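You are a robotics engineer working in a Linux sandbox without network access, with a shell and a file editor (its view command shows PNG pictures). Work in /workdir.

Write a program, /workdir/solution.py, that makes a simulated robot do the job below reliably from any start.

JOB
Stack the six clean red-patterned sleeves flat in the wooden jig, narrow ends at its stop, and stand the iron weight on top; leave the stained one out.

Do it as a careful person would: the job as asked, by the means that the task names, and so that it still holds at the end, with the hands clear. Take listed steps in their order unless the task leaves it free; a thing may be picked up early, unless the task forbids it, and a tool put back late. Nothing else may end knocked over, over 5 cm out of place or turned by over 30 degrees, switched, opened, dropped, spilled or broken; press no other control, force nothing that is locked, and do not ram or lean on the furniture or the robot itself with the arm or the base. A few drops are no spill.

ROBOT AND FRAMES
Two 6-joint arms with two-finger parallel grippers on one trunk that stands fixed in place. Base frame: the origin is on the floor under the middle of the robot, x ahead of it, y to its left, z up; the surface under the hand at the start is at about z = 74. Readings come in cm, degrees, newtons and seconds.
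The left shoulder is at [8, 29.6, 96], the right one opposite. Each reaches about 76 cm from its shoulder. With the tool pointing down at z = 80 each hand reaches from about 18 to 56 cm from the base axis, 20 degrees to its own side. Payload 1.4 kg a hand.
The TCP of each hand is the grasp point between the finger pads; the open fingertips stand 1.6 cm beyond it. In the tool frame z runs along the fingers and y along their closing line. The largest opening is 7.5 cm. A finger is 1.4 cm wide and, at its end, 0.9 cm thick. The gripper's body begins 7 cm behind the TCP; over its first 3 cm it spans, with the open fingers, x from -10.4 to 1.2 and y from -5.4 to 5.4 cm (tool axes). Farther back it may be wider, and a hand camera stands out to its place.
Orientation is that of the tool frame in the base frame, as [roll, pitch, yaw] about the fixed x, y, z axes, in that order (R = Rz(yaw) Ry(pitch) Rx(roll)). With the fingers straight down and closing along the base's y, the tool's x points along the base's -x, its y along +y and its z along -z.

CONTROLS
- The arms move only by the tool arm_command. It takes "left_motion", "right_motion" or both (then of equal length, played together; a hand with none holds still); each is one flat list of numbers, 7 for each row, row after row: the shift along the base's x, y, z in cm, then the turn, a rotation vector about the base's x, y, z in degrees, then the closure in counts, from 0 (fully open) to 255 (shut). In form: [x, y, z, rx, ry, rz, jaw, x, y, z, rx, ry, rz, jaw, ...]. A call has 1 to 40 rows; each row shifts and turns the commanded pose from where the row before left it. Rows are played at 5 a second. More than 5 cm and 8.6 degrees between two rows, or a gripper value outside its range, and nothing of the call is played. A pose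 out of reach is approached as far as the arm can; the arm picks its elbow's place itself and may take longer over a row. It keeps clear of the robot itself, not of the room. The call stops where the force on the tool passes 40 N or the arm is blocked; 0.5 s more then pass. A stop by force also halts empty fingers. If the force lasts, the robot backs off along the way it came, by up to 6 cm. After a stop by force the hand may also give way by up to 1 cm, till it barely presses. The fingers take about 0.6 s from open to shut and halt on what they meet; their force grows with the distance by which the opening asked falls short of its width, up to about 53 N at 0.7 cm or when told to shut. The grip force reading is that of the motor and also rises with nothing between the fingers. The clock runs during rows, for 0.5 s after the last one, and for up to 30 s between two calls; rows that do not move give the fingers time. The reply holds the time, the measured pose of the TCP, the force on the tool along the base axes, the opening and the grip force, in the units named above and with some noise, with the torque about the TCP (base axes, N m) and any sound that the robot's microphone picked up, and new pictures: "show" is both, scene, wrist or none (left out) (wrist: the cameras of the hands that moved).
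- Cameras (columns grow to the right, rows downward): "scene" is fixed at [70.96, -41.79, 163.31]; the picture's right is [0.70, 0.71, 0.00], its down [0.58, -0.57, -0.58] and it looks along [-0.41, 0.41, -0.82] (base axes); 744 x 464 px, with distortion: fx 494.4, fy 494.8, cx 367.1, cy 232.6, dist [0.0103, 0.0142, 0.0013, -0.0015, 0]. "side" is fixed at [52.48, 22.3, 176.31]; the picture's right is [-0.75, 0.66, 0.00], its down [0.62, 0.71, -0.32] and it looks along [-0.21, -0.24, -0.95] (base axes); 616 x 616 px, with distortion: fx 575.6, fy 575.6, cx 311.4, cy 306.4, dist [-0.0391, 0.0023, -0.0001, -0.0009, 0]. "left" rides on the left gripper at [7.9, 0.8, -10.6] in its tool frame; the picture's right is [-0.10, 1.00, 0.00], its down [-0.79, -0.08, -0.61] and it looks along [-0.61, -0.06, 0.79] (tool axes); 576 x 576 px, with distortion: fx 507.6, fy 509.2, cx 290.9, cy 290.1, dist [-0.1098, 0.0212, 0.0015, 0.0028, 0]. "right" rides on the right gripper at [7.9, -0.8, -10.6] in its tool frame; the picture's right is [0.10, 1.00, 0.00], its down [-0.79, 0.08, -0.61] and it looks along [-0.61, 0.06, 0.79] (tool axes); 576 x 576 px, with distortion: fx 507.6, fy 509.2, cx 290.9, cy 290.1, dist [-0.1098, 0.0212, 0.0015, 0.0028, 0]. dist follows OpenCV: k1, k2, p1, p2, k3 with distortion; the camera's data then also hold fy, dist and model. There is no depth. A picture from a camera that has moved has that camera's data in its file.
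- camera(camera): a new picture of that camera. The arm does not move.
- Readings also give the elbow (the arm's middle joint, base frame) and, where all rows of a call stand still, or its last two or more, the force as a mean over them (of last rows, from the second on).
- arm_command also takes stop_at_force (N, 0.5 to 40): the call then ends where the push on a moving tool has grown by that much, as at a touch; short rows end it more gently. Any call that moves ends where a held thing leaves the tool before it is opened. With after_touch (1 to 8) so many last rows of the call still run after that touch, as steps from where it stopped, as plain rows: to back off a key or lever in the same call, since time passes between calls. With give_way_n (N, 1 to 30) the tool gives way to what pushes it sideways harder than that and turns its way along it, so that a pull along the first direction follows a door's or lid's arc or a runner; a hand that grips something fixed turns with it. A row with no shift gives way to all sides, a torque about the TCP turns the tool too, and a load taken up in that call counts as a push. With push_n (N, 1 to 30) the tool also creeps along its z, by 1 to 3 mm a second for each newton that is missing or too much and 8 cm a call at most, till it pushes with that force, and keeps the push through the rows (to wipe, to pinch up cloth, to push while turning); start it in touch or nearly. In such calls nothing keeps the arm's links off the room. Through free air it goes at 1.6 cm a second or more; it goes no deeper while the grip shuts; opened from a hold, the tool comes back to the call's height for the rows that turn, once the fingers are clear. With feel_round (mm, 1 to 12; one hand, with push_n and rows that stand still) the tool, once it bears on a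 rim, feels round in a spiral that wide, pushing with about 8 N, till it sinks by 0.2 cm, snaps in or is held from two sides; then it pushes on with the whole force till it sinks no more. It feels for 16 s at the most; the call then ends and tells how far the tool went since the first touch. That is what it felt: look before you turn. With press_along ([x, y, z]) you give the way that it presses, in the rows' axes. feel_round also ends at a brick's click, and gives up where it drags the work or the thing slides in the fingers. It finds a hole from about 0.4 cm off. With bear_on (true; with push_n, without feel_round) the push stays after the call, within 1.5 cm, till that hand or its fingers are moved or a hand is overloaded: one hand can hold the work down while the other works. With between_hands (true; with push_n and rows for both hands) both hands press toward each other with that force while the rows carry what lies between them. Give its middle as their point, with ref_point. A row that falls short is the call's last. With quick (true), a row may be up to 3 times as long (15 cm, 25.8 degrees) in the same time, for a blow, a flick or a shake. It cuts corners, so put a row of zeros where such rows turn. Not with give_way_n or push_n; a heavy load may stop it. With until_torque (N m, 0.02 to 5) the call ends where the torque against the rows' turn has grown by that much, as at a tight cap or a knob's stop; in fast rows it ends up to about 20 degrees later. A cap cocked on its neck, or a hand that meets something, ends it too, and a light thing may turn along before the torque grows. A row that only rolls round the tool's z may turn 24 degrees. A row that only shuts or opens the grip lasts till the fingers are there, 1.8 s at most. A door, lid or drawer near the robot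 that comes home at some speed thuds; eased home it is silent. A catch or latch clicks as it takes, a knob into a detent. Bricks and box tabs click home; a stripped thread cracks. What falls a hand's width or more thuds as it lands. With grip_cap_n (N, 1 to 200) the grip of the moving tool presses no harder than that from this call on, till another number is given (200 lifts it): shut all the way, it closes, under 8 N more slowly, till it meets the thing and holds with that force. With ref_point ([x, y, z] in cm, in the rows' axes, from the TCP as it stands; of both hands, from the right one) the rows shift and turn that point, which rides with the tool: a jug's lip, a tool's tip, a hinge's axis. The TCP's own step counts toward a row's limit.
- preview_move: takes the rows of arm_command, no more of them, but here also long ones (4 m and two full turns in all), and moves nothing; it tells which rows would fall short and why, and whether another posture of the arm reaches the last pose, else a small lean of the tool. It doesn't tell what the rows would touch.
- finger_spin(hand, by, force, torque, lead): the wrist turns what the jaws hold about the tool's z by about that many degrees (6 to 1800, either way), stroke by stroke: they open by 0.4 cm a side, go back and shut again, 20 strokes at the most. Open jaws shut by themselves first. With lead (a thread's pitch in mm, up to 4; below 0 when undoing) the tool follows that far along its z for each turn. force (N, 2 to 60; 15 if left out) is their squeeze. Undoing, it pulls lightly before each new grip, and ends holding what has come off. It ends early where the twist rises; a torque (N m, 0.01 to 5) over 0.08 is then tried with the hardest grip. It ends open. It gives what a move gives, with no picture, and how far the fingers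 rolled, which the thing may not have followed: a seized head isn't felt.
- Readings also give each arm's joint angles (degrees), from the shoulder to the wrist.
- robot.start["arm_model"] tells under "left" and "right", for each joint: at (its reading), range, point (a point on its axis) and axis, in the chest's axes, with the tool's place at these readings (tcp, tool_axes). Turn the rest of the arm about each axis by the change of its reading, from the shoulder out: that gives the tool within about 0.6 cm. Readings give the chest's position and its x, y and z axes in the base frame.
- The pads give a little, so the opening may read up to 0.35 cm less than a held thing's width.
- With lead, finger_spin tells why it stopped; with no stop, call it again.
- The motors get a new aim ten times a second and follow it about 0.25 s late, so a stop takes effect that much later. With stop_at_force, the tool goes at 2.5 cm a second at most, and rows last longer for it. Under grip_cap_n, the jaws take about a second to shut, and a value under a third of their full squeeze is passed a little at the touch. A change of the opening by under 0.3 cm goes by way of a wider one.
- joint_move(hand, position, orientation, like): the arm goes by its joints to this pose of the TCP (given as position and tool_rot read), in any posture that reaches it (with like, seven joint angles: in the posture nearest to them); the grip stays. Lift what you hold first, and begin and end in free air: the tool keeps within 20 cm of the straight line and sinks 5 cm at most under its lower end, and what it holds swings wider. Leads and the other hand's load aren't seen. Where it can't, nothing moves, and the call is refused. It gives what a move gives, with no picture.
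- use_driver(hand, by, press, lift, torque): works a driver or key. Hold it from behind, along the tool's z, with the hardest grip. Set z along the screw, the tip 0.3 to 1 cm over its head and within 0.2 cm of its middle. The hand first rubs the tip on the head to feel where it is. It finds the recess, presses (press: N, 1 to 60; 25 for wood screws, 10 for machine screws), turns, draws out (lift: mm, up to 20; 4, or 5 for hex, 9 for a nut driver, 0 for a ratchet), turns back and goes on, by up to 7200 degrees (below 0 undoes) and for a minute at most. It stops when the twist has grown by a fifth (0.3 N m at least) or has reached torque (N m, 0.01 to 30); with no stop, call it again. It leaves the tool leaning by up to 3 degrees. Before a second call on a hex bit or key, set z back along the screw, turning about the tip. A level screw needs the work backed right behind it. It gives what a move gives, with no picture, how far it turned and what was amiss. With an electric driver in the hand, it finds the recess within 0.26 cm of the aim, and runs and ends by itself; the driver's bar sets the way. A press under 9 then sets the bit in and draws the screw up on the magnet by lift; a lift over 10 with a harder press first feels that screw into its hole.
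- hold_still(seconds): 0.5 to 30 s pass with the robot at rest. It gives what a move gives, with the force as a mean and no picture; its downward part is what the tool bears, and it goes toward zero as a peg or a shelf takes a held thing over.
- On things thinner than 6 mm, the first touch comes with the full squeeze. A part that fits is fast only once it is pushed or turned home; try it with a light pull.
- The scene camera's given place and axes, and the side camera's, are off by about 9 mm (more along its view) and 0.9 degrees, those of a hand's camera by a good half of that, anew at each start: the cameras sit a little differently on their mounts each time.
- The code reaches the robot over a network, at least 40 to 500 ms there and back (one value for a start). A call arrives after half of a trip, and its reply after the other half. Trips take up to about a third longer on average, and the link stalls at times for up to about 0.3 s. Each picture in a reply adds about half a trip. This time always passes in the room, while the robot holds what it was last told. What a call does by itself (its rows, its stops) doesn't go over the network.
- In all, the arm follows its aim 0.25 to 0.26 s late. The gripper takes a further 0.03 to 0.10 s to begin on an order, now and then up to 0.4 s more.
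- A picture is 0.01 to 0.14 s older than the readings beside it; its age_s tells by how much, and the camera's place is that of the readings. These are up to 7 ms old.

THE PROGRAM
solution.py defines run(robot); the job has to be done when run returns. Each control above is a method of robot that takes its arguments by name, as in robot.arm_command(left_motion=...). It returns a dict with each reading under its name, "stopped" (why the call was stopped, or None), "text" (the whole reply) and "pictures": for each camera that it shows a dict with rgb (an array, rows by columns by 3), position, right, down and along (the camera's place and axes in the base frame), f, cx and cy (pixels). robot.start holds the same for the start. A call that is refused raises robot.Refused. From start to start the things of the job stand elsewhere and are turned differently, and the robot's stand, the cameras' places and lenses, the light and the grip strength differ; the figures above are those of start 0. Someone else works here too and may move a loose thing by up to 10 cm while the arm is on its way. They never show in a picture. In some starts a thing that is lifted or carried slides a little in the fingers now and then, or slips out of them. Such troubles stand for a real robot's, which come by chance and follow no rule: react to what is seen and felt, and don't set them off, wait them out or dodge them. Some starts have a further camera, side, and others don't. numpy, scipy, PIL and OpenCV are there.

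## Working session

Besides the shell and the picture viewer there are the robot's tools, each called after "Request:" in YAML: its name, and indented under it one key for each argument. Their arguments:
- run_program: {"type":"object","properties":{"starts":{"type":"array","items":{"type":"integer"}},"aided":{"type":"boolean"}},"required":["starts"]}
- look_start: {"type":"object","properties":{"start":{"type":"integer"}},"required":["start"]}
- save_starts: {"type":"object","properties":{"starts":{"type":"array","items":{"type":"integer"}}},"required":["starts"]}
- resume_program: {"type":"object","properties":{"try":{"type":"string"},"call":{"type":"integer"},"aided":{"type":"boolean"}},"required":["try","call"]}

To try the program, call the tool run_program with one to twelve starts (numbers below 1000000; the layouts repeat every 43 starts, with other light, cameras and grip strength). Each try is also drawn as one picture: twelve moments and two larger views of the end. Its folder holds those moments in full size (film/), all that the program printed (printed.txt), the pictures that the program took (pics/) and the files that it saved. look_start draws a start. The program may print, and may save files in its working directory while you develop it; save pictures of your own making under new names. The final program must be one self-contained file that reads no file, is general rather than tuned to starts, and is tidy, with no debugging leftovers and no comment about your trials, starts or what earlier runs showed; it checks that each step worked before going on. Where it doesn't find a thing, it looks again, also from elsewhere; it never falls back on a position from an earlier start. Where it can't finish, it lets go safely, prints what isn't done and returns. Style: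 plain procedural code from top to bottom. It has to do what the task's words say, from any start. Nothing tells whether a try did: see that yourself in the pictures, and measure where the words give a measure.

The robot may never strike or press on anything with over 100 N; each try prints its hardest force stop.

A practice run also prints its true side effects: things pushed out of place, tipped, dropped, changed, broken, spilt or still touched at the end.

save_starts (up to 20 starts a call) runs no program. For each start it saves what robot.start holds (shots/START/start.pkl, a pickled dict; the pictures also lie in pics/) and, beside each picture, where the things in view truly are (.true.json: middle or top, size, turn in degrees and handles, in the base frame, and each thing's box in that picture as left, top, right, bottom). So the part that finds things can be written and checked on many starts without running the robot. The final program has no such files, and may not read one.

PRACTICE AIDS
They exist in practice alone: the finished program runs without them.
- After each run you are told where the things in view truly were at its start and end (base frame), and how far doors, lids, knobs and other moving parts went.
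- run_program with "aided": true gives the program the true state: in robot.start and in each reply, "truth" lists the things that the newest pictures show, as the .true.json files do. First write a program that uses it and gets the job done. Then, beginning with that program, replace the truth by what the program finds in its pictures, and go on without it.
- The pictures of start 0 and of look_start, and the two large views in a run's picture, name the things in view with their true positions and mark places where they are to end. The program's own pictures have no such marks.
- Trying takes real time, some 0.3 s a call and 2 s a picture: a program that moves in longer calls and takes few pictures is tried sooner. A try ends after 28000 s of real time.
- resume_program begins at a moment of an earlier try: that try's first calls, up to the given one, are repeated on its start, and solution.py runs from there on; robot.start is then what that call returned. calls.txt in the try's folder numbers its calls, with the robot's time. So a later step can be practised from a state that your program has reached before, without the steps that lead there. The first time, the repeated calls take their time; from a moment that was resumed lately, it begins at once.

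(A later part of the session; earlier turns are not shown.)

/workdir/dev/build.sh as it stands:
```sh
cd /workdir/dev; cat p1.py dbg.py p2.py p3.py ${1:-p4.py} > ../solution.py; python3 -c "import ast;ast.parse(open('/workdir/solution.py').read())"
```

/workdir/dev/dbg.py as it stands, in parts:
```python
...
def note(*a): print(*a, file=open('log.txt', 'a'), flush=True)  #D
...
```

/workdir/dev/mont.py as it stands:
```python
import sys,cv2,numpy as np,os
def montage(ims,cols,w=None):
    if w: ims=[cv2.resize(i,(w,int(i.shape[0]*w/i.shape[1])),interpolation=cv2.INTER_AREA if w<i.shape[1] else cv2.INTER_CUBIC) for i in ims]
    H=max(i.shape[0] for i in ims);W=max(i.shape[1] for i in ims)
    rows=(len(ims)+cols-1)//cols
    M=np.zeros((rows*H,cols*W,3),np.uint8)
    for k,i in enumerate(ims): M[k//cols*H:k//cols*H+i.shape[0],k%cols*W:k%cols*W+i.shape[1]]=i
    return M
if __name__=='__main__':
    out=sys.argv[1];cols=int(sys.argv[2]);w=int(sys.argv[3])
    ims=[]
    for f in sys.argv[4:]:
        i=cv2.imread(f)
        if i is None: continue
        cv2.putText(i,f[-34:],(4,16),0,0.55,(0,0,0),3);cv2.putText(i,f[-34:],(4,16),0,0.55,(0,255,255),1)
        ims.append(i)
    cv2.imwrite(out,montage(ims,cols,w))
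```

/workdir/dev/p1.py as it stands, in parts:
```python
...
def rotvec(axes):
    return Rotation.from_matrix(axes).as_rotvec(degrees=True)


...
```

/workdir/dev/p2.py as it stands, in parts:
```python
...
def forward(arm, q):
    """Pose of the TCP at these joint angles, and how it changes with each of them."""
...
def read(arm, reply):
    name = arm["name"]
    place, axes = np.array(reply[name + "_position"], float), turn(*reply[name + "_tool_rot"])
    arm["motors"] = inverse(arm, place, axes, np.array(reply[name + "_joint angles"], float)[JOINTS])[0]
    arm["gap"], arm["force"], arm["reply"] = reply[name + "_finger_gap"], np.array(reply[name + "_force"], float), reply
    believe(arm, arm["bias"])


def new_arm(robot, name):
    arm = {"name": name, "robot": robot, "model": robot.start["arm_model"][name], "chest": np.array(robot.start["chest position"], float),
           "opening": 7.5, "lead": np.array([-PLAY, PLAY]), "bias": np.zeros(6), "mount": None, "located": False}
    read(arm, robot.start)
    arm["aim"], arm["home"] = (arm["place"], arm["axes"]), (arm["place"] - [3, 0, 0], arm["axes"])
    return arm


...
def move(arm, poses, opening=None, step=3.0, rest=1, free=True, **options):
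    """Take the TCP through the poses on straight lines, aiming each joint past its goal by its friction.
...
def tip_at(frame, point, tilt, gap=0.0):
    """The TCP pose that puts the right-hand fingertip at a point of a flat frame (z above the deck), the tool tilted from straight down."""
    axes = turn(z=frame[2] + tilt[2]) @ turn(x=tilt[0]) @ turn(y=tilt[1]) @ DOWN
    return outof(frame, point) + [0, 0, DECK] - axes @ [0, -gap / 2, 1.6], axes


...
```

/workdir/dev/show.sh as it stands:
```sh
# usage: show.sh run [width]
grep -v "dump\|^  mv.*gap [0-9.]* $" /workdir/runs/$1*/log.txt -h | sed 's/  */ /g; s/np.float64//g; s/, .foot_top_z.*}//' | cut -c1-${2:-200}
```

Request:
run_program:
  starts: [15]
  aided: true

```text
start 15: the program ran to its end; ended at 71 s after 44 calls; force stops 0; side effects: none; picture: runs/056_start15/film.png
truly, at the start (base frame, cm): red-patterned sleeve middle [33.4, 49.2, 75.0]; red-patterned sleeve middle [33.7, 41.9, 75.0]; red-patterned sleeve middle [34.0, 35.1, 75.0]; red-patterned sleeve middle [33.4, 27.9, 75.0]; red-patterned sleeve middle [34.0, 13.9, 75.0]; red-patterned sleeve middle [33.4, 6.8, 75.0]; round iron weight middle [55.2, -6.8, 76.3], turned -95.0 degrees; steel printing frame middle [26.0, -44.5, 74.9], turned -90.0 degrees; red locking key middle [31.5, -27.0, 75.0], turned -98.0 degrees; letter r block middle [42.8, -38.0, 75.2], turned -96.0 degrees; red locking key middle [23.5, -27.0, 75.0], turned -83.0 degrees; spit picture block middle [42.8, -31.5, 75.2], turned -2.0 degrees; letter a block middle [42.8, -25.0, 75.2], turned -87.0 degrees; letter a block middle [50.5, -36.1, 75.2], turned 88.0 degrees; stained red-patterned sleeve middle [33.7, 21.1, 75.0]; letter s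 block middle [50.5, -41.7, 75.2], turned -93.0 degrees
truly, at the end (base frame, cm): red-patterned sleeve middle [33.4, 49.2, 75.0]; red-patterned sleeve middle [33.7, 41.9, 75.0]; red-patterned sleeve middle [34.0, 35.1, 75.0]; red-patterned sleeve middle [33.4, 27.9, 75.0]; red-patterned sleeve middle [34.0, 13.9, 75.0]; red-patterned sleeve middle [33.4, 6.8, 75.0]; round iron weight middle [55.2, -6.8, 76.3], turned -95.0 degrees; letter a block middle [42.8, -25.0, 75.2], turned -87.0 degrees; red locking key middle [31.5, -27.0, 75.0], turned -98.0 degrees; spit picture block middle [42.8, -31.5, 75.2], turned -2.0 degrees; letter m block middle [50.5, -25.0, 75.2], turned -94.0 degrees; letter o block middle [50.5, -30.6, 75.2], turned -85.0 degrees; red locking key middle [23.5, -27.0, 75.0], turned -83.0 degrees; letter r block middle [42.8, -38.0, 75.2], turned -96.0 degrees; letter a block middle [50.5, -36.1, 75.2], turned 88.0 degrees; letter s block middle [50.5, -41.7, 75.2], turned -93.0 degrees
```

```bash
cd /workdir; grep -v -E "dump|  mv| cam |^(left|chest|right_|t:)|joint|elbow|torque|grip_force|finger_gap" runs/056_start15/log.txt | cut -c1-220
```

```text
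free lag [-0.28 -0.12 -0.61] [-0.93  0.71 -0.18] F [ 0.6 -0.4  2.1] None
push 5.8 lag [0.19 3.53 0.  ] [ 6.1  -0.27  0.33] F [ -6.  -11.7   0.2] None
  still lag [0.19 3.52 0.  ] [ 6.2  -0.27  0.43] F [ -6.4 -11.    0.4] None
  still lag [0.19 3.52 0.  ] [ 6.2  -0.27  0.43] F [ -6.8 -11.3   0.5] None
back lag [0.18 0.02 0.69] [ 1.38 -1.42  0.43] F [ 6.9  2.3 -2.6] None
free lag [-0.3   0.54 -0.49] [ 0.97  0.38 -0.06] F [0.7 0.1 2.3] None
push 6.1 lag [0.45 3.58 0.01] [ 5.94 -1.05  0.18] F [ -6.3 -11.    1.3] None
  still lag [0.45 3.58 0.01] [ 6.03 -0.95  0.19] F [ -6.7 -10.6   0.5] None
  still lag [0.45 3.58 0.01] [ 6.04 -1.05  0.19] F [ -7.  -10.9   0.8] None
back lag [0.12 0.1  0.58] [ 1.32 -1.26  0.19] F [ 6.7  1.9 -1.1] None
free lag [-0.03  0.32 -0.92] [-0.76  0.17 -0.19] F [ 0.2 -1.4  2.1] None
push 6.4 lag [ 0.47  3.96 -0.28] [ 6.63 -1.31  0.23] F [ -7.3 -11.6   1.8] None
  still lag [ 0.47  3.96 -0.28] [ 6.62 -1.32  0.33] F [ -6.3 -11.3   1.3] None
  still lag [ 0.47  3.96 -0.28] [ 6.63 -1.31  0.23] F [ -8.5 -11.    3.1] None
back lag [0.08 0.18 0.68] [ 1.29 -1.5   0.37] F [ 6.7  2.1 -2.9] None
free lag [-0.26  0.06 -0.5 ] [-0.78  0.21 -0.2 ] F [-0.6 -1.4  2.1] None
push 6.8 lag [0.64 4.49 0.06] [ 7.75 -1.59  1.77] F [ -7.9 -12.9   0.6] None
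  still lag [0.64 4.49 0.06] [ 7.85 -1.49  1.88] F [ -6.7 -13.7   0.7] None
  still lag [0.64 4.49 0.06] [ 7.85 -1.49  1.88] F [ -6.9 -13.    0.4] None
back lag [0.22 0.06 0.61] [ 1.11 -1.44  0.57] F [ 5.6  2.1 -2.3] None
free lag [-0.27  0.03 -0.76] [-0.66 -0.06 -0.31] F [ 0.5 -1.4  2.4] None
push 7.4 lag [ 0.72  4.77 -0.06] [ 8.3  -1.75  0.1 ] F [ -6.5 -13.2   1.5] None
  still lag [ 0.72  4.77 -0.06] [ 8.4  -1.76  0.3 ] F [ -6.6 -13.3   2.1] None
  still lag [ 0.72  4.76 -0.07] [ 8.5  -1.76  0.3 ] F [ -5.9 -13.5   1.3] None
back lag [0.3  0.11 0.63] [ 1.22 -1.22  0.48] F [ 7.1  1.6 -2.5] None
free lag [-0.23  0.01 -0.64] [-0.51  0.17 -0.2 ] F [ 0.8 -0.1  2.6] None
push 8.2 lag [ 0.89  5.45 -0.03] [ 9.62 -2.24  0.27] F [ -6.4 -15.1   1.4] None
  still lag [ 0.89  5.45 -0.03] [ 9.61 -2.25  0.37] F [ -6.6 -15.1   1.1] None
  still lag [ 0.89  5.45 -0.03] [ 9.71 -2.25  0.37] F [ -6.3 -14.7   0.8] None
back lag [0.12 0.14 0.7 ] [ 1.2  -1.36  0.41] F [ 6.8  2.3 -2.1] None
free lag [-0.25 -0.12 -0.57] [-0.79  0.08 -0.21] F [ 0.5 -1.3  1.9] None
push 9.5 lag [ 1.    6.86 -0.02] [12.33 -2.69  2.42] F [ -7.2 -17.5   1.2] None
  still lag [ 1.    6.85 -0.02] [12.33 -2.6   2.53] F [ -6.6 -18.2   2.2] None
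  still lag [ 1.    6.85 -0.02] [12.33 -2.59  2.43] F [ -6.3 -17.7   1.4] None
back lag [0.18 0.17 0.61] [ 1.33 -1.4   0.72] F [ 7.   2.4 -2.2] None
```

```bash
cd /workdir; cat > dev/t_anchor2.py <<'E'


def run(robot):
    left = new_arm(robot, "left")
    zero = np.zeros(3)
    def lag(tag):
        p, a = forward(left, left["motors"])[:2]
        note(tag, 'lag', left["aim"][0] - p, rotvec(left["aim"][1] @ a.T), 'F', left["force"], left["reply"]["stopped"])
    note(np.array(left["model"]["range"]))
    for lean in (8, 16, 24, 32):
      for heading in (0, -30):
        move(left, [tip_at(zero, (36, 28, 10), (0, -lean, heading))], 0)
        for y in (34, 24, 12):
            out = []
            for x in (32, 30, 29, 28, 27, 26, 25, 24, 23, 22, 21):
                p, a = tip_at(zero, (x, y, -1.7), (0, -lean, heading))
                r = robot.preview_move(left_motion=np.r_[p - left["aim"][0], rotvec(a @ left["aim"][1].T), 255].tolist())
                t = r["text"] if isinstance(r, dict) else str(r)
                if 'short' in t and 'no row' not in t.lower() and 'none' not in t.lower():
                    out = [x, t[:260]]
                    break
            note(lean, heading, y, out or ('ok', t[:100]))
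    move(left, [tip_at(zero, (34, 28, 4), (0, -8, 0))], 0)
    lag('free')
    move(left, [tip_at(zero, (22, 24, 4), (0, -8, 0))], 0, free=False)
    lag('in')
    note(left["reply"]["text"])
    move(left, [tip_at(zero, (34, 28, 4), (0, -8, 0))], 0, free=False)
    lag('back')
E
sh dev/build.sh t_anchor2.py
```

```text
(no output)
```

Request:
run_program:
  starts: [15]
  aided: true

```text
start 15: the program ran to its end; ended at 32 s after 84 calls; force stops 0; side effects: none; picture: runs/057_start15/film.png
truly, at the start (base frame, cm): red-patterned sleeve middle [33.4, 49.2, 75.0]; red-patterned sleeve middle [33.7, 41.9, 75.0]; red-patterned sleeve middle [34.0, 35.1, 75.0]; red-patterned sleeve middle [33.4, 27.9, 75.0]; red-patterned sleeve middle [34.0, 13.9, 75.0]; red-patterned sleeve middle [33.4, 6.8, 75.0]; round iron weight middle [55.2, -6.8, 76.3], turned -95.0 degrees; steel printing frame middle [26.0, -44.5, 74.9], turned -90.0 degrees; red locking key middle [31.5, -27.0, 75.0], turned -98.0 degrees; letter r block middle [42.8, -38.0, 75.2], turned -96.0 degrees; red locking key middle [23.5, -27.0, 75.0], turned -83.0 degrees; spit picture block middle [42.8, -31.5, 75.2], turned -2.0 degrees; letter a block middle [42.8, -25.0, 75.2], turned -87.0 degrees; letter a block middle [50.5, -36.1, 75.2], turned 88.0 degrees; stained red-patterned sleeve middle [33.7, 21.1, 75.0]; letter s block middle [50.5, -41.7, 75.2], turned -93.0 degrees
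truly, at the end (base frame, cm): red-patterned sleeve middle [33.4, 49.2, 75.0]; red-patterned sleeve middle [33.7, 41.9, 75.0]; red-patterned sleeve middle [34.0, 35.1, 75.0]; red-patterned sleeve middle [33.4, 27.9, 75.0]; red-patterned sleeve middle [34.0, 13.9, 75.0]; red-patterned sleeve middle [33.4, 6.8, 75.0]; round iron weight middle [55.2, -6.8, 76.3], turned -95.0 degrees; stained red-patterned sleeve middle [33.7, 21.1, 75.0]; steel printing frame middle [26.0, -44.5, 74.9], turned -90.0 degrees; red locking key middle [31.5, -27.0, 75.0], turned -98.0 degrees; letter r block middle [42.8, -38.0, 75.2], turned -96.0 degrees; red locking key middle [23.5, -27.0, 75.0], turned -83.0 degrees; spit picture block middle [42.8, -31.5, 75.2], turned -2.0 degrees; letter a block middle [42.8, -25.0, 75.2], turned -87.0 degrees; letter a block middle [50.5, -36.1, 75.2], turned 88.0 degrees; letter s block middle [50.5, -41.7, 75.2], turned -93.0 degrees
```

```bash
cd /workdir; grep -v -E "dump|  mv| cam |^(chest|right_|t:)" runs/057_start15/log.txt | cut -c1-320
```

```text
[[-148.  173.]
 [ -88.  118.]
 [   0.    0.]
 [   2.  175.]
 [ -88.   88.]
 [   2.  178.]
 [-118.  118.]]
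8 0 34 [28, "left hand would fall short: row 1 (row 1: the arm would meet the robot's body; short by 0.6 cm and 0.0 degrees; no clear posture reaches the last pose from here; it does with the tool turned by [-10.0, 11.0, -1.0] degrees about the base axes)"]
8 0 24 [28, "left hand would fall short: row 1 (row 1: the arm would meet the robot's body; short by 0.6 cm and 0.0 degrees; no clear posture reaches the last pose from here; it does with the tool turned by [-10.0, 11.0, -1.0] degrees about the base axes)"]
8 0 12 [28, "left hand would fall short: row 1 (row 1: the arm would meet the robot's body; short by 0.8 cm and 0.0 degrees; no clear posture reaches the last pose from here; it does with the tool turned by [-10.0, 11.0, -1.0] degrees about the base axes)"]
8 -30 34 [26, "left hand would fall short: row 1 (row 1: the arm would meet the robot's body; short by 0.8 cm and 0.0 degrees; no clear posture reaches the last pose from here; it does with the tool turned by [-13.0, 7.0, -2.0] degrees about the base axes)"]
8 -30 24 [26, "left hand would fall short: row 1 (row 1: the arm would meet the robot's body; short by 0.8 cm and 0.0 degrees; no clear posture reaches the last pose from here; it does with the tool turned by [-13.0, 7.0, -2.0] degrees about the base axes)"]
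8 -30 12 [26, "left hand would fall short: row 1 (row 1: the arm would meet the robot's body; short by 1.2 cm and 0.0 degrees; no clear posture reaches the last pose from here; it does with the tool turned by [-13.0, 7.0, -2.0] degrees about the base axes)"]
16 0 34 [30, "left hand would fall short: row 1 (row 1: the arm would meet the robot's body; short by 0.3 cm and 0.0 degrees; no clear posture reaches the last pose from here; it does with the tool turned by [-14.0, 0.0, -4.0] degrees about the base axes)"]
16 0 24 [30, "left hand would fall short: row 1 (row 1: the arm would meet the robot's body; short by 0.3 cm and 0.0 degrees; no clear posture reaches the last pose from here; it does with the tool turned by [-14.0, 0.0, -4.0] degrees about the base axes)"]
16 0 12 [29, "left hand would fall short: row 1 (row 1: the arm would meet the robot's body; short by 3.3 cm and 0.0 degrees; no clear posture reaches the last pose from here; it does with the tool turned by [-10.0, 11.0, -3.0] degrees about the base axes)"]
16 -30 34 [28, "left hand would fall short: row 1 (row 1: the arm would meet the robot's body; short by 0.4 cm and 0.0 degrees; no clear posture reaches the last pose from here; it does with the tool turned by [-12.0, 7.0, -4.0] degrees about the base axes)"]
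16 -30 24 [28, "left hand would fall short: row 1 (row 1: the arm would meet the robot's body; short by 0.4 cm and 0.0 degrees; no clear posture reaches the last pose from here; it does with the tool turned by [-12.0, 7.0, -4.0] degrees about the base axes)"]
16 -30 12 [28, "left hand would fall short: row 1 (row 1: the arm would meet the robot's body; short by 0.4 cm and 0.0 degrees; no clear posture reaches the last pose from here; it does with the tool turned by [-12.0, 7.0, -4.0] degrees about the base axes)"]
24 0 34 [30, "left hand would fall short: row 1 (row 1: the arm would meet the robot's body; short by 3.5 cm and 0.0 degrees; no clear posture reaches the last pose from here; it does with the tool turned by [-10.0, 11.0, -4.0] degrees about the base axes)"]
24 0 24 [30, "left hand would fall short: row 1 (row 1: the arm would meet the robot's body; short by 3.3 cm and 0.0 degrees; no clear posture reaches the last pose from here; it does with the tool turned by [-10.0, 11.0, -4.0] degrees about the base axes)"]
24 0 12 [30, "left hand would fall short: row 1 (row 1: the arm would meet the robot's body; short by 4.8 cm and 0.0 degrees; no clear posture reaches the last pose from here; it does with the tool turned by [-10.0, 11.0, -4.0] degrees about the base axes)"]
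24 -30 34 [29, "left hand would fall short: row 1 (row 1: the arm would meet the robot's body; short by 0.7 cm and 0.0 degrees; no clear posture reaches the last pose from here; it does with the tool turned by [-12.0, 7.0, -6.0] degrees about the base axes)"]
24 -30 24 [29, "left hand would fall short: row 1 (row 1: the arm would meet the robot's body; short by 0.8 cm and 0.0 degrees; no clear posture reaches the last pose from here; it does with the tool turned by [-12.0, 7.0, -6.0] degrees about the base axes)"]
24 -30 12 [29, "left hand would fall short: row 1 (row 1: the arm would meet the robot's body; short by 0.8 cm and 0.0 degrees; no clear posture reaches the last pose from here; it does with the tool turned by [-12.0, 7.0, -6.0] degrees about the base axes)"]
32 0 34 [32, "left hand would fall short: row 1 (row 1: the arm would meet the robot's body; short by 1.7 cm and 0.0 degrees; no clear posture reaches the last pose from here; it does with the tool turned by [-9.0, 11.0, -6.0] degrees about the base axes)"]
32 0 24 [32, "left hand would fall short: row 1 (row 1: the arm would meet the robot's body; short by 1.6 cm and 0.0 degrees; no clear posture reaches the last pose from here; it does with the tool turned by [-9.0, 11.0, -6.0] degrees about the base axes)"]
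32 0 12 [32, "left hand would fall short: row 1 (row 1: the arm would meet the robot's body; short by 1.9 cm and 0.0 degrees; no clear posture reaches the last pose from here; it does with the tool turned by [-9.0, 11.0, -6.0] degrees about the base axes)"]
32 -30 34 [30, "left hand would fall short: row 1 (row 1: the arm would meet the robot's body; short by 0.6 cm and 0.0 degrees; no clear posture reaches the last pose from here; it does with the tool turned by [-11.0, 6.0, -8.0] degrees about the base axes)"]
32 -30 24 [30, "left hand would fall short: row 1 (row 1: the arm would meet the robot's body; short by 0.6 cm and 0.0 degrees; no clear posture reaches the last pose from here; it does with the tool turned by [-11.0, 6.0, -8.0] degrees about the base axes)"]
32 -30 12 [30, "left hand would fall short: row 1 (row 1: the arm would meet the robot's body; short by 0.6 cm and 0.0 degrees; no clear posture reaches the last pose from here; it does with the tool turned by [-11.0, 6.0, -8.0] degrees about the base axes)"]
free lag [ 0.07 -0.01 -0.11] [0.7  0.73 0.5 ] F [-5.3  2.2  1.2] None
in lag [-0.21  0.11  0.28] [ 0.43 -0.2   0.51] F [ 6.   0.7 -1.3] None
left_position: [21.46, 24.14, 80.35]
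left_tool_rot: [179.6, 7.5, -180.0]
left_force: [6.0, 0.7, -1.3]
left_torque: [-0.04, 0.02, -0.07]
left_finger_gap: 0.0
left_grip_force: 41.0
left_joint angles: [18.7, -5.1, 0.0, 153.0, 25.2, 92.8, 18.5]
left_elbow: [5.75, 29.96, 122.56]
left joints allow a turn about the tool's z of: [80.0, -90.0]
back lag [-0.08  0.02 -0.15] [-0.61  1.35 -0.36] F [-5.8 -0.8  1.2] None
```

```bash
cd /workdir; cat > dev/t_anchor2.py <<'E'


def run(robot):
    left = new_arm(robot, "left")
    zero = np.zeros(3)
    def lag(tag):
        p, a = forward(left, left["motors"])[:2]
        note(tag, 'at', p, 'lag', left["aim"][0] - p, rotvec(left["aim"][1] @ a.T), 'F', left["force"], left["reply"]["stopped"], [k for k in left["reply"] if not k.startswith(('left_', 'right_'))])
    for x in (27, 26, 24):
        move(left, [tip_at(zero, (34, 28, 6), (0, -8, 0))], 0, free=False)
        move(left, [tip_at(zero, (34, 28, 0.9), (0, -8, 0))], 0, free=False)
        lag('free')
        move(left, [tip_at(zero, (x, 24, 0.9), (0, -8, 0))], 0, step=1, free=False)
        lag('in %d' % x)
        note(left["reply"]["text"])
        move(left, [tip_at(zero, (34, 28, 2), (0, -8, 0))], 0, free=False)
        lag('back')
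        read(left, robot.arm_command(left_motion=[0, 0, 0, 0, 0, 0, 255] * 2, stop_at_force=30))
        lag('still, stop_at_force')
        try:
            read(left, robot.hold_still(seconds=0.5)); lag('hold_still')
            p, a = forward(left, left["motors"])[:2]
            read(left, robot.joint_move(hand="left", position=(p + [0, 0, 3]).tolist(), orientation=Rotation.from_matrix(a).as_euler("xyz", degrees=True).tolist()))
            left["aim"] = p + [0, 0, 3], a
            lag('joint_move')
            move(left, [tip_at(zero, (34, 28, 6), (0, -8, 0))], 0, free=False); lag('after')
        except robot.Refused as e: note('refused', e)
E
sh dev/build.sh t_anchor2.py
```

```text
(no output)
```

Request:
run_program:
  starts: [15]
  aided: true

```text
start 15: the program ran to its end; ended at 33 s after 24 calls; force stops 0; side effects: none; picture: runs/058_start15/film.png
truly, at the start (base frame, cm): red-patterned sleeve middle [33.4, 49.2, 75.0]; red-patterned sleeve middle [33.7, 41.9, 75.0]; red-patterned sleeve middle [34.0, 35.1, 75.0]; red-patterned sleeve middle [33.4, 27.9, 75.0]; red-patterned sleeve middle [34.0, 13.9, 75.0]; red-patterned sleeve middle [33.4, 6.8, 75.0]; round iron weight middle [55.2, -6.8, 76.3], turned -95.0 degrees; steel printing frame middle [26.0, -44.5, 74.9], turned -90.0 degrees; red locking key middle [31.5, -27.0, 75.0], turned -98.0 degrees; letter r block middle [42.8, -38.0, 75.2], turned -96.0 degrees; red locking key middle [23.5, -27.0, 75.0], turned -83.0 degrees; spit picture block middle [42.8, -31.5, 75.2], turned -2.0 degrees; letter a block middle [42.8, -25.0, 75.2], turned -87.0 degrees; letter a block middle [50.5, -36.1, 75.2], turned 88.0 degrees; stained red-patterned sleeve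 middle [33.7, 21.1, 75.0]; letter s block middle [50.5, -41.7, 75.2], turned -93.0 degrees
truly, at the end (base frame, cm): red-patterned sleeve middle [33.4, 49.2, 75.0]; red-patterned sleeve middle [33.7, 41.9, 75.0]; red-patterned sleeve middle [33.6, 35.0, 75.0]; red-patterned sleeve middle [32.3, 27.7, 75.0]; red-patterned sleeve middle [34.0, 13.9, 75.0]; red-patterned sleeve middle [33.4, 6.8, 75.0]; round iron weight middle [55.2, -6.8, 76.3], turned -95.0 degrees; stained red-patterned sleeve middle [33.6, 21.1, 75.0]; steel printing frame middle [26.0, -44.5, 74.9], turned -90.0 degrees; red locking key middle [31.5, -27.0, 75.0], turned -98.0 degrees; letter r block middle [42.8, -38.0, 75.2], turned -96.0 degrees; red locking key middle [23.5, -27.0, 75.0], turned -83.0 degrees; spit picture block middle [42.8, -31.5, 75.2], turned -2.0 degrees; letter a block middle [42.8, -25.0, 75.2], turned -87.0 degrees; letter a block middle [50.5, -36.1, 75.2], turned 88.0 degrees; letter s block middle [50.5, -41.7, 75.2], turned -93.0 degrees
```

```bash
cd /workdir; grep -v -E "dump|  mv| cam |^(chest|right_|left_|t:)" runs/058_start15/log.txt | cut -c1-360
```

```text
free at [32.81 27.94 77.11] lag [-0.09 -0.3  -0.59] [-0.88  0.01  0.34] F [-0.1  0.9  2.8] None ['stopped', 'text', 't', "left joints allow a turn about the tool's z of", 'chest position', 'chest axes', 'truth', 'pictures']
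in 27 at [26.47 24.12 77.49] lag [ 0.24 -0.01  0.18] [ 0.16 -1.53  0.52] F [ 5.3 -0.8 -2.2] None ['stopped', 'text', 't', "left joints allow a turn about the tool's z of", 'chest position', 'chest axes', 'truth', 'pictures']
left joints allow a turn about the tool's z of: [120.0, -110.0]
back at [34.05 28.04 78.35] lag [-0.19 -0.1  -0.07] [-0.5   1.1  -0.43] F [-4.7 -0.6  0.4] None ['stopped', 'text', 't', "left joints allow a turn about the tool's z of", 'chest position', 'chest axes', 'truth', 'pictures']
still, stop_at_force at [33.88 28.06 78.36] lag [-0.02 -0.12 -0.08] [-0.5   0.7  -0.13] F [-4.6 -1.   0.9] None ['stopped', 'text', 't', "left joints allow a turn about the tool's z of", 'chest position', 'chest axes', 'truth', 'pictures']
hold_still at [33.89 28.07 78.36] lag [-0.03 -0.13 -0.08] [-0.5   0.7  -0.13] F [-4.9 -0.7  1.3] None ['stopped', 'text', 't', 'chest position', 'chest axes', 'truth', 'pictures']
joint_move at [33.71 28.07 80.53] lag [0.18 0.   0.83] [-0.1  -0.2  -0.01] F [-1.2 -0.6 -2. ] None ['stopped', 'text', 't', 'chest position', 'chest axes', 'truth', 'pictures']
after at [34.18 28.02 82.99] lag [ 0.38 -0.02  0.67] [ 0.62 -0.81  0.68] F [-0.9 -0.3 -3.2] None ['stopped', 'text', 't', "left joints allow a turn about the tool's z of", 'chest position', 'chest axes', 'truth', 'pictures']
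free at [32.75 28.07 76.96] lag [-0.02 -0.31 -0.44] [-0.78  0.21  0.4 ] F [1.1 0.6 2.8] None ['stopped', 'text', 't', "left joints allow a turn about the tool's z of", 'chest position', 'chest axes', 'truth', 'pictures']
in 26 at [25.55 24.17 77.38] lag [ 0.16 -0.05  0.27] [ 0.35 -1.34  0.15] F [ 4.2  0.4 -1.7] None ['stopped', 'text', 't', "left joints allow a turn about the tool's z of", 'chest position', 'chest axes', 'truth', 'pictures']
left joints allow a turn about the tool's z of: [110.0, -110.0]
back at [34.11 27.76 78.31] lag [-0.25  0.18 -0.03] [-0.6   1.   -0.24] F [-5.6 -0.4  0.9] None ['stopped', 'text', 't', "left joints allow a turn about the tool's z of", 'chest position', 'chest axes', 'truth', 'pictures']
still, stop_at_force at [34.   27.83 78.31] lag [-0.14  0.11 -0.03] [-0.5   0.7  -0.23] F [-5.1 -1.2  1. ] None ['stopped', 'text', 't', "left joints allow a turn about the tool's z of", 'chest position', 'chest axes', 'truth', 'pictures']
hold_still at [34.   27.84 78.31] lag [-0.14  0.1  -0.03] [-0.5   0.7  -0.23] F [-3.9 -1.5  2.5] None ['stopped', 'text', 't', 'chest position', 'chest axes', 'truth', 'pictures']
joint_move at [33.85 27.84 80.48] lag [ 0.15 -0.    0.83] [-0.1  -0.3  -0.01] F [-0.8 -0.5 -1.3] None ['stopped', 'text', 't', 'chest position', 'chest axes', 'truth', 'pictures']
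after at [34.26 27.97 83.  ] lag [0.32 0.42 0.66] [ 0.71 -0.7  -0.02] F [-1.5 -1.2 -3.1] None ['stopped', 'text', 't', "left joints allow a turn about the tool's z of", 'chest position', 'chest axes', 'truth', 'pictures']
free at [32.9  28.05 77.08] lag [-0.13  0.42 -0.56] [0.59 0.09 0.3 ] F [ 0.  -0.8  2.1] None ['stopped', 'text', 't', "left joints allow a turn about the tool's z of", 'chest position', 'chest axes', 'truth', 'pictures']
in 24 at [23.57 24.28 77.41] lag [ 0.14 -0.15  0.19] [ 0.22 -1.55  0.13] F [ 5.3  0.5 -3.2] None ['stopped', 'text', 't', "left joints allow a turn about the tool's z of", 'chest position', 'chest axes', 'truth', 'pictures']
left joints allow a turn about the tool's z of: [90.0, -90.0]
back at [33.88 27.68 78.73] lag [-0.02  0.26 -0.45] [-0.6   1.3  -0.44] F [-6.3 -0.3  1.9] None ['stopped', 'text', 't', "left joints allow a turn about the tool's z of", 'chest position', 'chest axes', 'truth', 'pictures']
still, stop_at_force at [33.7  27.7  78.72] lag [ 0.16  0.24 -0.44] [-0.6   0.9  -0.24] F [-5.5 -0.1  1.6] None ['stopped', 'text', 't', "left joints allow a turn about the tool's z of", 'chest position', 'chest axes', 'truth', 'pictures']
hold_still at [33.71 27.7  78.72] lag [ 0.15  0.24 -0.44] [-0.6   0.9  -0.24] F [-4.8 -1.2  1.6] None ['stopped', 'text', 't', 'chest position', 'chest axes', 'truth', 'pictures']
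joint_move at [33.52 27.71 80.89] lag [ 0.19 -0.01  0.83] [-0.1  -0.3  -0.01] F [ 0.1 -0.2 -2.1] None ['stopped', 'text', 't', 'chest position', 'chest axes', 'truth', 'pictures']
after at [34.27 27.96 83.  ] lag [0.3  0.16 0.66] [ 0.02 -0.94 -0.24] F [-1.2 -1.6 -2.9] None ['stopped', 'text', 't', "left joints allow a turn about the tool's z of", 'chest position', 'chest axes', 'truth', 'pictures']
```

```bash
cd /workdir; sed -i 's/(0, -8, 0)/(0, -26, 0)/g; s/(34, 28/(38, 28/g; s/for x in (27, 26, 24)/for x in (31, 29.5, 27)/' dev/t_anchor2.py; sed -i 's/, \[k for k in left\["reply"\] if not k.startswith((.left_., .right_.))\])/, [k for k in left["reply"] if not k.startswith(("left", "right", "chest", "t", "pic", "stop"))])/' dev/t_anchor2.py; sh dev/build.sh t_anchor2.py
```

```text
(no output)
```

Request:
run_program:
  starts: [15]
  aided: true

```text
start 15: the program ran to its end; ended at 32 s after 24 calls; force stops 0; side effects: none; picture: runs/059_start15/film.png
truly, at the start (base frame, cm): red-patterned sleeve middle [33.4, 49.2, 75.0]; red-patterned sleeve middle [33.7, 41.9, 75.0]; red-patterned sleeve middle [34.0, 35.1, 75.0]; red-patterned sleeve middle [33.4, 27.9, 75.0]; red-patterned sleeve middle [34.0, 13.9, 75.0]; red-patterned sleeve middle [33.4, 6.8, 75.0]; round iron weight middle [55.2, -6.8, 76.3], turned -95.0 degrees; steel printing frame middle [26.0, -44.5, 74.9], turned -90.0 degrees; red locking key middle [31.5, -27.0, 75.0], turned -98.0 degrees; letter r block middle [42.8, -38.0, 75.2], turned -96.0 degrees; red locking key middle [23.5, -27.0, 75.0], turned -83.0 degrees; spit picture block middle [42.8, -31.5, 75.2], turned -2.0 degrees; letter a block middle [42.8, -25.0, 75.2], turned -87.0 degrees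; letter a block middle [50.5, -36.1, 75.2], turned 88.0 degrees; stained red-patterned sleeve middle [33.7, 21.1, 75.0]; letter s block middle [50.5, -41.7, 75.2], turned -93.0 degrees
truly, at the end (base frame, cm): red-patterned sleeve middle [33.4, 49.2, 75.0]; red-patterned sleeve middle [33.7, 41.8, 75.0]; red-patterned sleeve middle [24.4, 29.4, 74.7]; red-patterned sleeve middle [25.3, 21.3, 74.8]; red-patterned sleeve middle [33.7, 13.7, 75.1]; red-patterned sleeve middle [33.4, 6.8, 75.0]; round iron weight middle [55.2, -6.8, 76.3], turned -95.0 degrees; stained red-patterned sleeve middle [31.0, 18.8, 75.0]; steel printing frame middle [26.0, -44.5, 74.9], turned -90.0 degrees; red locking key middle [31.5, -27.0, 75.0], turned -98.0 degrees; letter r block middle [42.8, -38.0, 75.2], turned -96.0 degrees; red locking key middle [23.5, -27.0, 75.0], turned -83.0 degrees; spit picture block middle [42.8, -31.5, 75.2], turned -2.0 degrees; letter a block middle [42.8, -25.0, 75.2], turned -87.0 degrees; letter a block middle [50.5, -36.1, 75.2], turned 88.0 degrees; letter s block middle [50.5, -41.7, 75.2], turned -93.0 degrees
```

```bash
cd /workdir; grep -v -E "dump|  mv| cam |^(chest|right_|left_|t:)" runs/059_start15/log.txt | cut -c1-360
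```

```text
free at [36.09 28.06 76.76] lag [ 0.12 -0.43 -0.49] [-0.78 -0.29 -0.2 ] F [-0.4  1.   3.5] None []
in 31 at [30.83 24.74 77.26] lag [-0.62 -0.64  0.35] [ 0.03 -1.92  0.27] F [ 5.3 -0.6 -2.5] None []
left hand out of reach, approached as far as the arm can: row 8 (row 8: the arm would meet the robot's body; short by 0.9 cm and 0.0 degrees)
left joints allow a turn about the tool's z of: [140.0, -110.0]
back at [38.54 28.68 78.22] lag [-1.14 -0.73 -0.16] [-0.46  0.9  -0.66] F [-4.8 -0.8  0.6] None []
still, stop_at_force at [38.36 28.66 78.18] lag [-0.96 -0.71 -0.12] [-0.37  0.5  -0.32] F [-4.6 -1.2  1.1] None []
hold_still at [38.37 28.66 78.18] lag [-0.97 -0.71 -0.12] [-0.37  0.5  -0.32] F [-4.9 -0.9  1.5] None []
joint_move at [38.27 28.64 80.42] lag [0.1  0.02 0.76] [ 0.   0.1 -0. ] F [-1.4 -0.5 -2.2] None []
after at [37.19 28.2  82.59] lag [-0.65 -0.1  -0.02] [0.38 0.79 0.68] F [ 3.9  0.4 -1.6] None []
free at [35.69 28.19 76.54] lag [ 0.54 -0.24 -0.27] [ 0.03 -1.07 -0.33] F [1.2 1.  4.3] None []
in 29 at [31.02 25.51 77.12] lag [-2.3  -1.4   0.46] [-0.09 -1.93  0.12] F [ 4.3  0.7 -1.5] None []
left hand out of reach, approached as far as the arm can: row 7 (row 7: the arm would meet the robot's body; short by 0.8 cm and 0.0 degrees)
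left joints allow a turn about the tool's z of: [140.0, -110.0]
back at [39.97 29.2  78.11] lag [-2.57 -1.25 -0.05] [-0.55  0.2  -0.7 ] F [-5.5 -0.6  1.2] None []
still, stop_at_force at [39.82 29.22 78.05] lag [-2.42 -1.27  0.01] [-0.55 -0.2  -0.5 ] F [-6.2 -1.1  1.2] None []
hold_still at [39.83 29.22 78.05] lag [-2.43 -1.27  0.01] [-0.55 -0.2  -0.5 ] F [-4.9 -1.4  2.7] None []
joint_move at [39.64 29.21 80.14] lag [0.19 0.01 0.91] [-0.09 -0.2  -0.04] F [-1.  -0.4 -1.6] None []
after at [37.16 27.95 82.6 ] lag [-0.62  0.15 -0.03] [0.56 0.59 0.66] F [ 4.1  0.7 -1.6] None []
free at [35.95 27.99 76.65] lag [ 0.27 -0.06 -0.38] [-0.42 -0.6  -0.94] F [-0.5 -0.1  3.3] None []
in 27 at [30.92 26.23 77.14] lag [-5.27 -1.89  0.22] [ 0.47 -1.04  0.35] F [ 5.2  1.  -3. ] None []
left hand out of reach, approached as far as the arm can: row 6 (row 6: the arm would meet the robot's body; short by 0.5 cm and 0.0 degrees)
left joints allow a turn about the tool's z of: [140.0, -110.0]
back at [42.8  29.36 78.73] lag [-5.4  -1.41 -0.67] [-0.01  1.5  -0.55] F [-6.9 -0.7  2.1] None []
still, stop_at_force at [42.64 29.34 78.66] lag [-5.24 -1.39 -0.6 ] [-0.01  1.1  -0.45] F [-6.  -0.5  1.8] None []
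hold_still at [42.65 29.35 78.66] lag [-5.25 -1.4  -0.6 ] [-0.01  1.1  -0.45] F [-5.1 -1.6  1.3] None []
joint_move at [42.36 29.34 80.52] lag [0.29 0.01 1.14] [ 0.  -0.5  0. ] F [-1.4 -0.5 -3. ] None []
after at [37.08 28.18 82.46] lag [-0.54 -0.08  0.11] [0.56 0.09 0.56] F [ 3.7  1.3 -1.3] None []
```

```bash
cd /workdir; for s in 9 8 28 5 11; do echo == $s; sh dev/show.sh 054_start$s 170 | grep -E "faults|drag \[.*\(14|stopped|plan|knob|scene weight"; done
```

```text
== 9
 faults [0. 0.32 0. 0.14] [13 16 12 16] [0.1 0.1 0.1 0.2 0.2 0.2 0.3 0.4 0.4]
 faults [0. 0.15 0.08 0.17] [12 16 13 16] [0.1 0.1 0.1 0.1 0.1 0.1 0.1 0.2 0.1]
 faults [0. 0.15 0.09 0.06] [13 16 12 16] [-0.2 -0.2 -0.2 -0.2 -0.2 -0.2 -0.1 -0.1 -0.1]
 faults [0. 0.15 0.1 0.07] [13 16 12 16] [0.2 0.2 0.2 0.3 0.2 0.2 0.3 0.2 0.2]
 faults [0. 0.15 0.13 0.1 ] [12 16 13 16] [-0.3 -0.3 -0.2 -0.2 -0.3 -0.3 -0.1 -0.2 -0.2]
 faults [0. 0.21 0.1 0.06] [13 16 12 16] [0. 0. 0. 0. 0. 0. 0. 0. 0.]
 scene weight [ 69.6 -17.15 74. ] 0.835278732975925 False [40.3 -3.25 74. ]
 plan right 50 3 [ 69.6 -17.15 74. ] [-0.58 22.88]
 knob [-2.1 0. 0. ] 0.63 [ 0.83 -0.11 -1.52] 0.94
 plan right 50 3 [ 70.43 -17.26 74. ] [23.18 22.88]
 knob [-2.1 -2.1 0. ] 0.35 [-5.3 -3.42 0.32] 0.93
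 scene weight [ 43.2 -14.65 75.8 ] 0.9510573402052533 True [13.95 -0.29 75.8 ]
== 8
 faults [0. 0.57 0.01 0.17] [12 15 15 16] [-0.1 -0.1 -0.1 -0.2 -0.2 -0.2 -0.2 -0.2 -0.2]
 faults [0. 0.8 0.12 0.16] [12 15 14 16] [-0.1 -0.2 -0.2 -0.2 -0.2 -0.2 -0.1 -0.1 -0.1]
 faults [0.01 0.47 0.11 0.11] [13 15 14 16] [-0.4 -0.5 -0.4 -0.4 -0.4 -0.4 -0.4 -0.4 -0.4]
 faults [0. 0.63 0.14 0.16] [12 14 14 16] [-0.5 -0.5 -0.4 -0.5 -0.4 -0.4 -0.4 -0.3 -0.3]
 faults [0.01 0.44 0.13 0.15] [12 13 15 16] [-0.1 -0.2 -0.3 -0.3 -0.4 -0.4 -0.5 -0.5 -0.5]
 mv l t 282.2 err [-0.19 1.7 1.2 ] [ 3.87 0.04 -1.06] F [ 3.4 -16.2 3.2] gap 0.0 stopped in row 5 (left hand): the force on the tool passed its limit at 40 N (the reading
 faults [ 0.02 13.9 0.17 0.2 ] [12 14 15 16] [ 2.2 1.9 1.5 1.3 1. 0.8 0.7 0.6 -0.2]
 faults [0.08 0.48 0.1 0.13] [12 13 14 16] [-0.3 -0.3 -0.3 -0.3 -0.2 -0.1 -0.1 -0.1 -0.1]
 scene weight [ 62.34 -17.44 74. ] 0.7956104216087199 False [43.15 1.95 74. ]
 plan right 33 3 [ 62.34 -17.44 74. ] [12.59 45.49]
 knob [-0.7 0.7 0. ] 0.81 [ 1.48 1.54 -1.61] 0.98
 plan right 33 3 [ 63.82 -15.9 74. ] [13.72 45.49]
 knob [0. 0. 0.] 0.84 [-0.61 -0.12 0.5 ] 0.97
 mv r t 424.9 err [0.71 0.4 0.29] [ 1.21 -1.98 0.27] F [-0.2 0.8 -1.3] gap 2.54 stopped in row 2 (right hand): the force on the tool passed its limit at 40 N (the reading
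 scene weight [ 33.14 -20.64 75.8 ] 0.9301503956443318 True [13.95 -1.25 75.8 ]
== 28
 faults [0. 0.24 0.02 0.14] [13 16 14 16] [0.1 0.1 0.1 0.1 0.1 0.1 0.1 0.1 0.1]
 faults [0. 0.23 0.11 0.13] [13 16 13 16] [0.1 0.2 0.2 0.2 0.3 0.3 0.3 0.4 0.4]
 drag [-0.85 -0. 0. ] (14, 0, 0) (0, -8, (-1.0))
 faults [0.06 0.25 0.14 0.12] [12 16 13 16] [-0.3 -0.3 -0.2 -0.2 -0.2 -0.2 -0.1 -0.1 -0.1]
 faults [0.08 0.25 0.14 0.08] [14 16 13 16] [ 0. 0. 0. 0. -0.1 -0.1 -0.2 -0.2 -0.2]
 faults [0.01 0.21 0.16 0.1 ] [13 16 13 16] [-0.2 -0.1 -0.1 -0.1 0. 0. 0. 0. 0. ]
 faults [0. 0.25 0.19 0.11] [13 16 13 16] [ 0. 0. 0. 0. 0. 0. 0. 0. -0.1]
 faults [0. 0.29 0.14 0.11] [13 16 13 16] [-0.3 -0.3 -0.3 -0.3 -0.3 -0.3 -0.3 -0.4 -0.4]
 scene weight [ 59.13 -31.54 74. ] 0.9016073858351259 False [34.81 -8.11 74. ]
 plan right 25 3 [ 59.13 -31.54 74. ] [-1.65 10.99]
 knob [-0.7 -0.7 0. ] 0.89 [ 1. -0.72 -1.06] 0.97
 plan right 25 3 [ 60.13 -32.26 74. ] [-2.38 10.99]
 knob [ 0. -0.7 0. ] 0.81 [-0.16 -0.13 0.41] 0.97
 scene weight [ 37.13 -22.94 75.8 ] 0.9735779883893683 True [12.97 0.87 75.8 ]
== 5
 faults [0. 0.99 0.12 0.18] [13 16 15 16] [-0.4 -0.3 -0.3 -0.3 -0.3 -0.3 -0.4 -0.3 -0.3]
 faults [0. 6.26 5.01 4.29] [13 16 15 16] [-0.3 -0.3 -0.3 -0.4 -0.3 -0.3 -0.3 -0.2 -0.3]
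 faults [0. 1.77 0.4 0.64] [12 16 15 16] [-0.3 -0.3 -0.3 -0.3 -0.3 -0.3 -0.3 -0.2 -0.2]
 faults [0. 0.54 0.12 0.04] [14 16 14 16] [-0.4 -0.4 -0.4 -0.4 -0.4 -0.5 -0.5 -0.5 -0.5]
 faults [0. 0.95 0.2 0.14] [13 16 15 16] [-0.2 -0.1 0. 0. 0. 0. 0. 0.1 0.2]
 faults [0. 4.76 3.47 2.93] [13 16 15 16] [-0.2 -0.1 -0.2 -0.3 -0.3 -0.4 -0.5 -0.5 -0.5]
 faults [0. 0.18 0.1 0.1 ] [14 16 14 16] [-0.3 -0.3 -0.4 -0.4 -0.4 -0.5 -0.5 -0.5 -0.6]
 scene weight [ 73.26 -19.1 74. ] 0.7867475943855116 False [43.6 6.19 74. ]
 plan right 50 1 [ 73.26 -19.1 74. ] [9.2 8.36]
 knob [-2.1 1.4 0. ] 0.71 [ 0.85 2.19 -0.41] 0.96
 plan right 57 1 [ 74.11 -16.91 74. ] [22.87 32.36]
 knob [-2.1 -0.7 0. ] 0.61 [-0.56 -0.11 0.17] 0.95
 scene weight [ 43.16 -24.9 75.8 ] 0.876124556043496 True [13.66 -0.39 75.8 ]
== 11
 faults [0. 0.2 0.01 0.1 ] [12 16 14 16] [-0.3 -0.3 -0.2 -0.2 -0.2 -0.2 -0.2 -0.1 -0.1]
 faults [0. 0. 0.07 0.13] [14 16 13 16] [-0.3 -0.3 -0.3 -0.4 -0.3 -0.3 -0.3 -0.4 -0.4]
 faults [0. 0.05 0.14 0.04] [13 16 13 16] [-0.2 -0.2 -0.2 -0.2 -0.1 -0.1 -0.1 0. -0.1]
 faults [0. 0.01 0.12 0.07] [14 16 13 16] [-0.6 -0.6 -0.5 -0.5 -0.5 -0.5 -0.4 -0.4 -0.4]
 faults [0. 0.04 0.18 0.11] [13 16 13 16] [-0.3 -0.4 -0.4 -0.4 -0.4 -0.4 -0.4 -0.4 -0.4]
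 faults [0. 0.01 0.19 0.11] [12 16 14 16] [-0.5 -0.5 -0.4 -0.5 -0.5 -0.5 -0.4 -0.5 -0.5]
 scene weight [69.86 -9.3 74. ] 0.8500324932850698 False [40.56 10.25 74. ]
 plan right 57 2 [69.86 -9.3 74. ] [-6.03 40.11]
 knob [-3.5 1.4 0. ] 0.59 [ 0.82 1.12 -1.06] 0.95
 plan right 57 1 [70.69 -8.18 74. ] [-5.35 40.11]
 knob [-2.1 0. 0. ] 0.74 [-0.25 -0.19 0.17] 0.95
 scene weight [ 42.46 -19.2 75.8 ] 0.9292113983858621 True [13.25 0.12 75.8 ]
```

```bash
cd /workdir; ls runs/054_start9/*weight* runs/054_start5/*check*; W=($(ls runs/054_start9/*weight*)); python3 dev/mont.py dev/a.png 2 900 ${W[@]}; C=($(ls runs/054_start5/*check*)); python3 dev/mont.py dev/b.png 4 450 ${C[@]}
```

```text
runs/054_start5/v02_check.jpg
runs/054_start5/v04_check.jpg
runs/054_start5/v05_check.jpg
runs/054_start5/v11_check.jpg
runs/054_start5/v17_check.jpg
runs/054_start5/v24_check.jpg
runs/054_start5/v32_check.jpg
runs/054_start9/v32_weight.jpg
runs/054_start9/v33_weight.jpg
runs/054_start9/v34_weight.jpg
runs/054_start9/v35_weight.jpg
```

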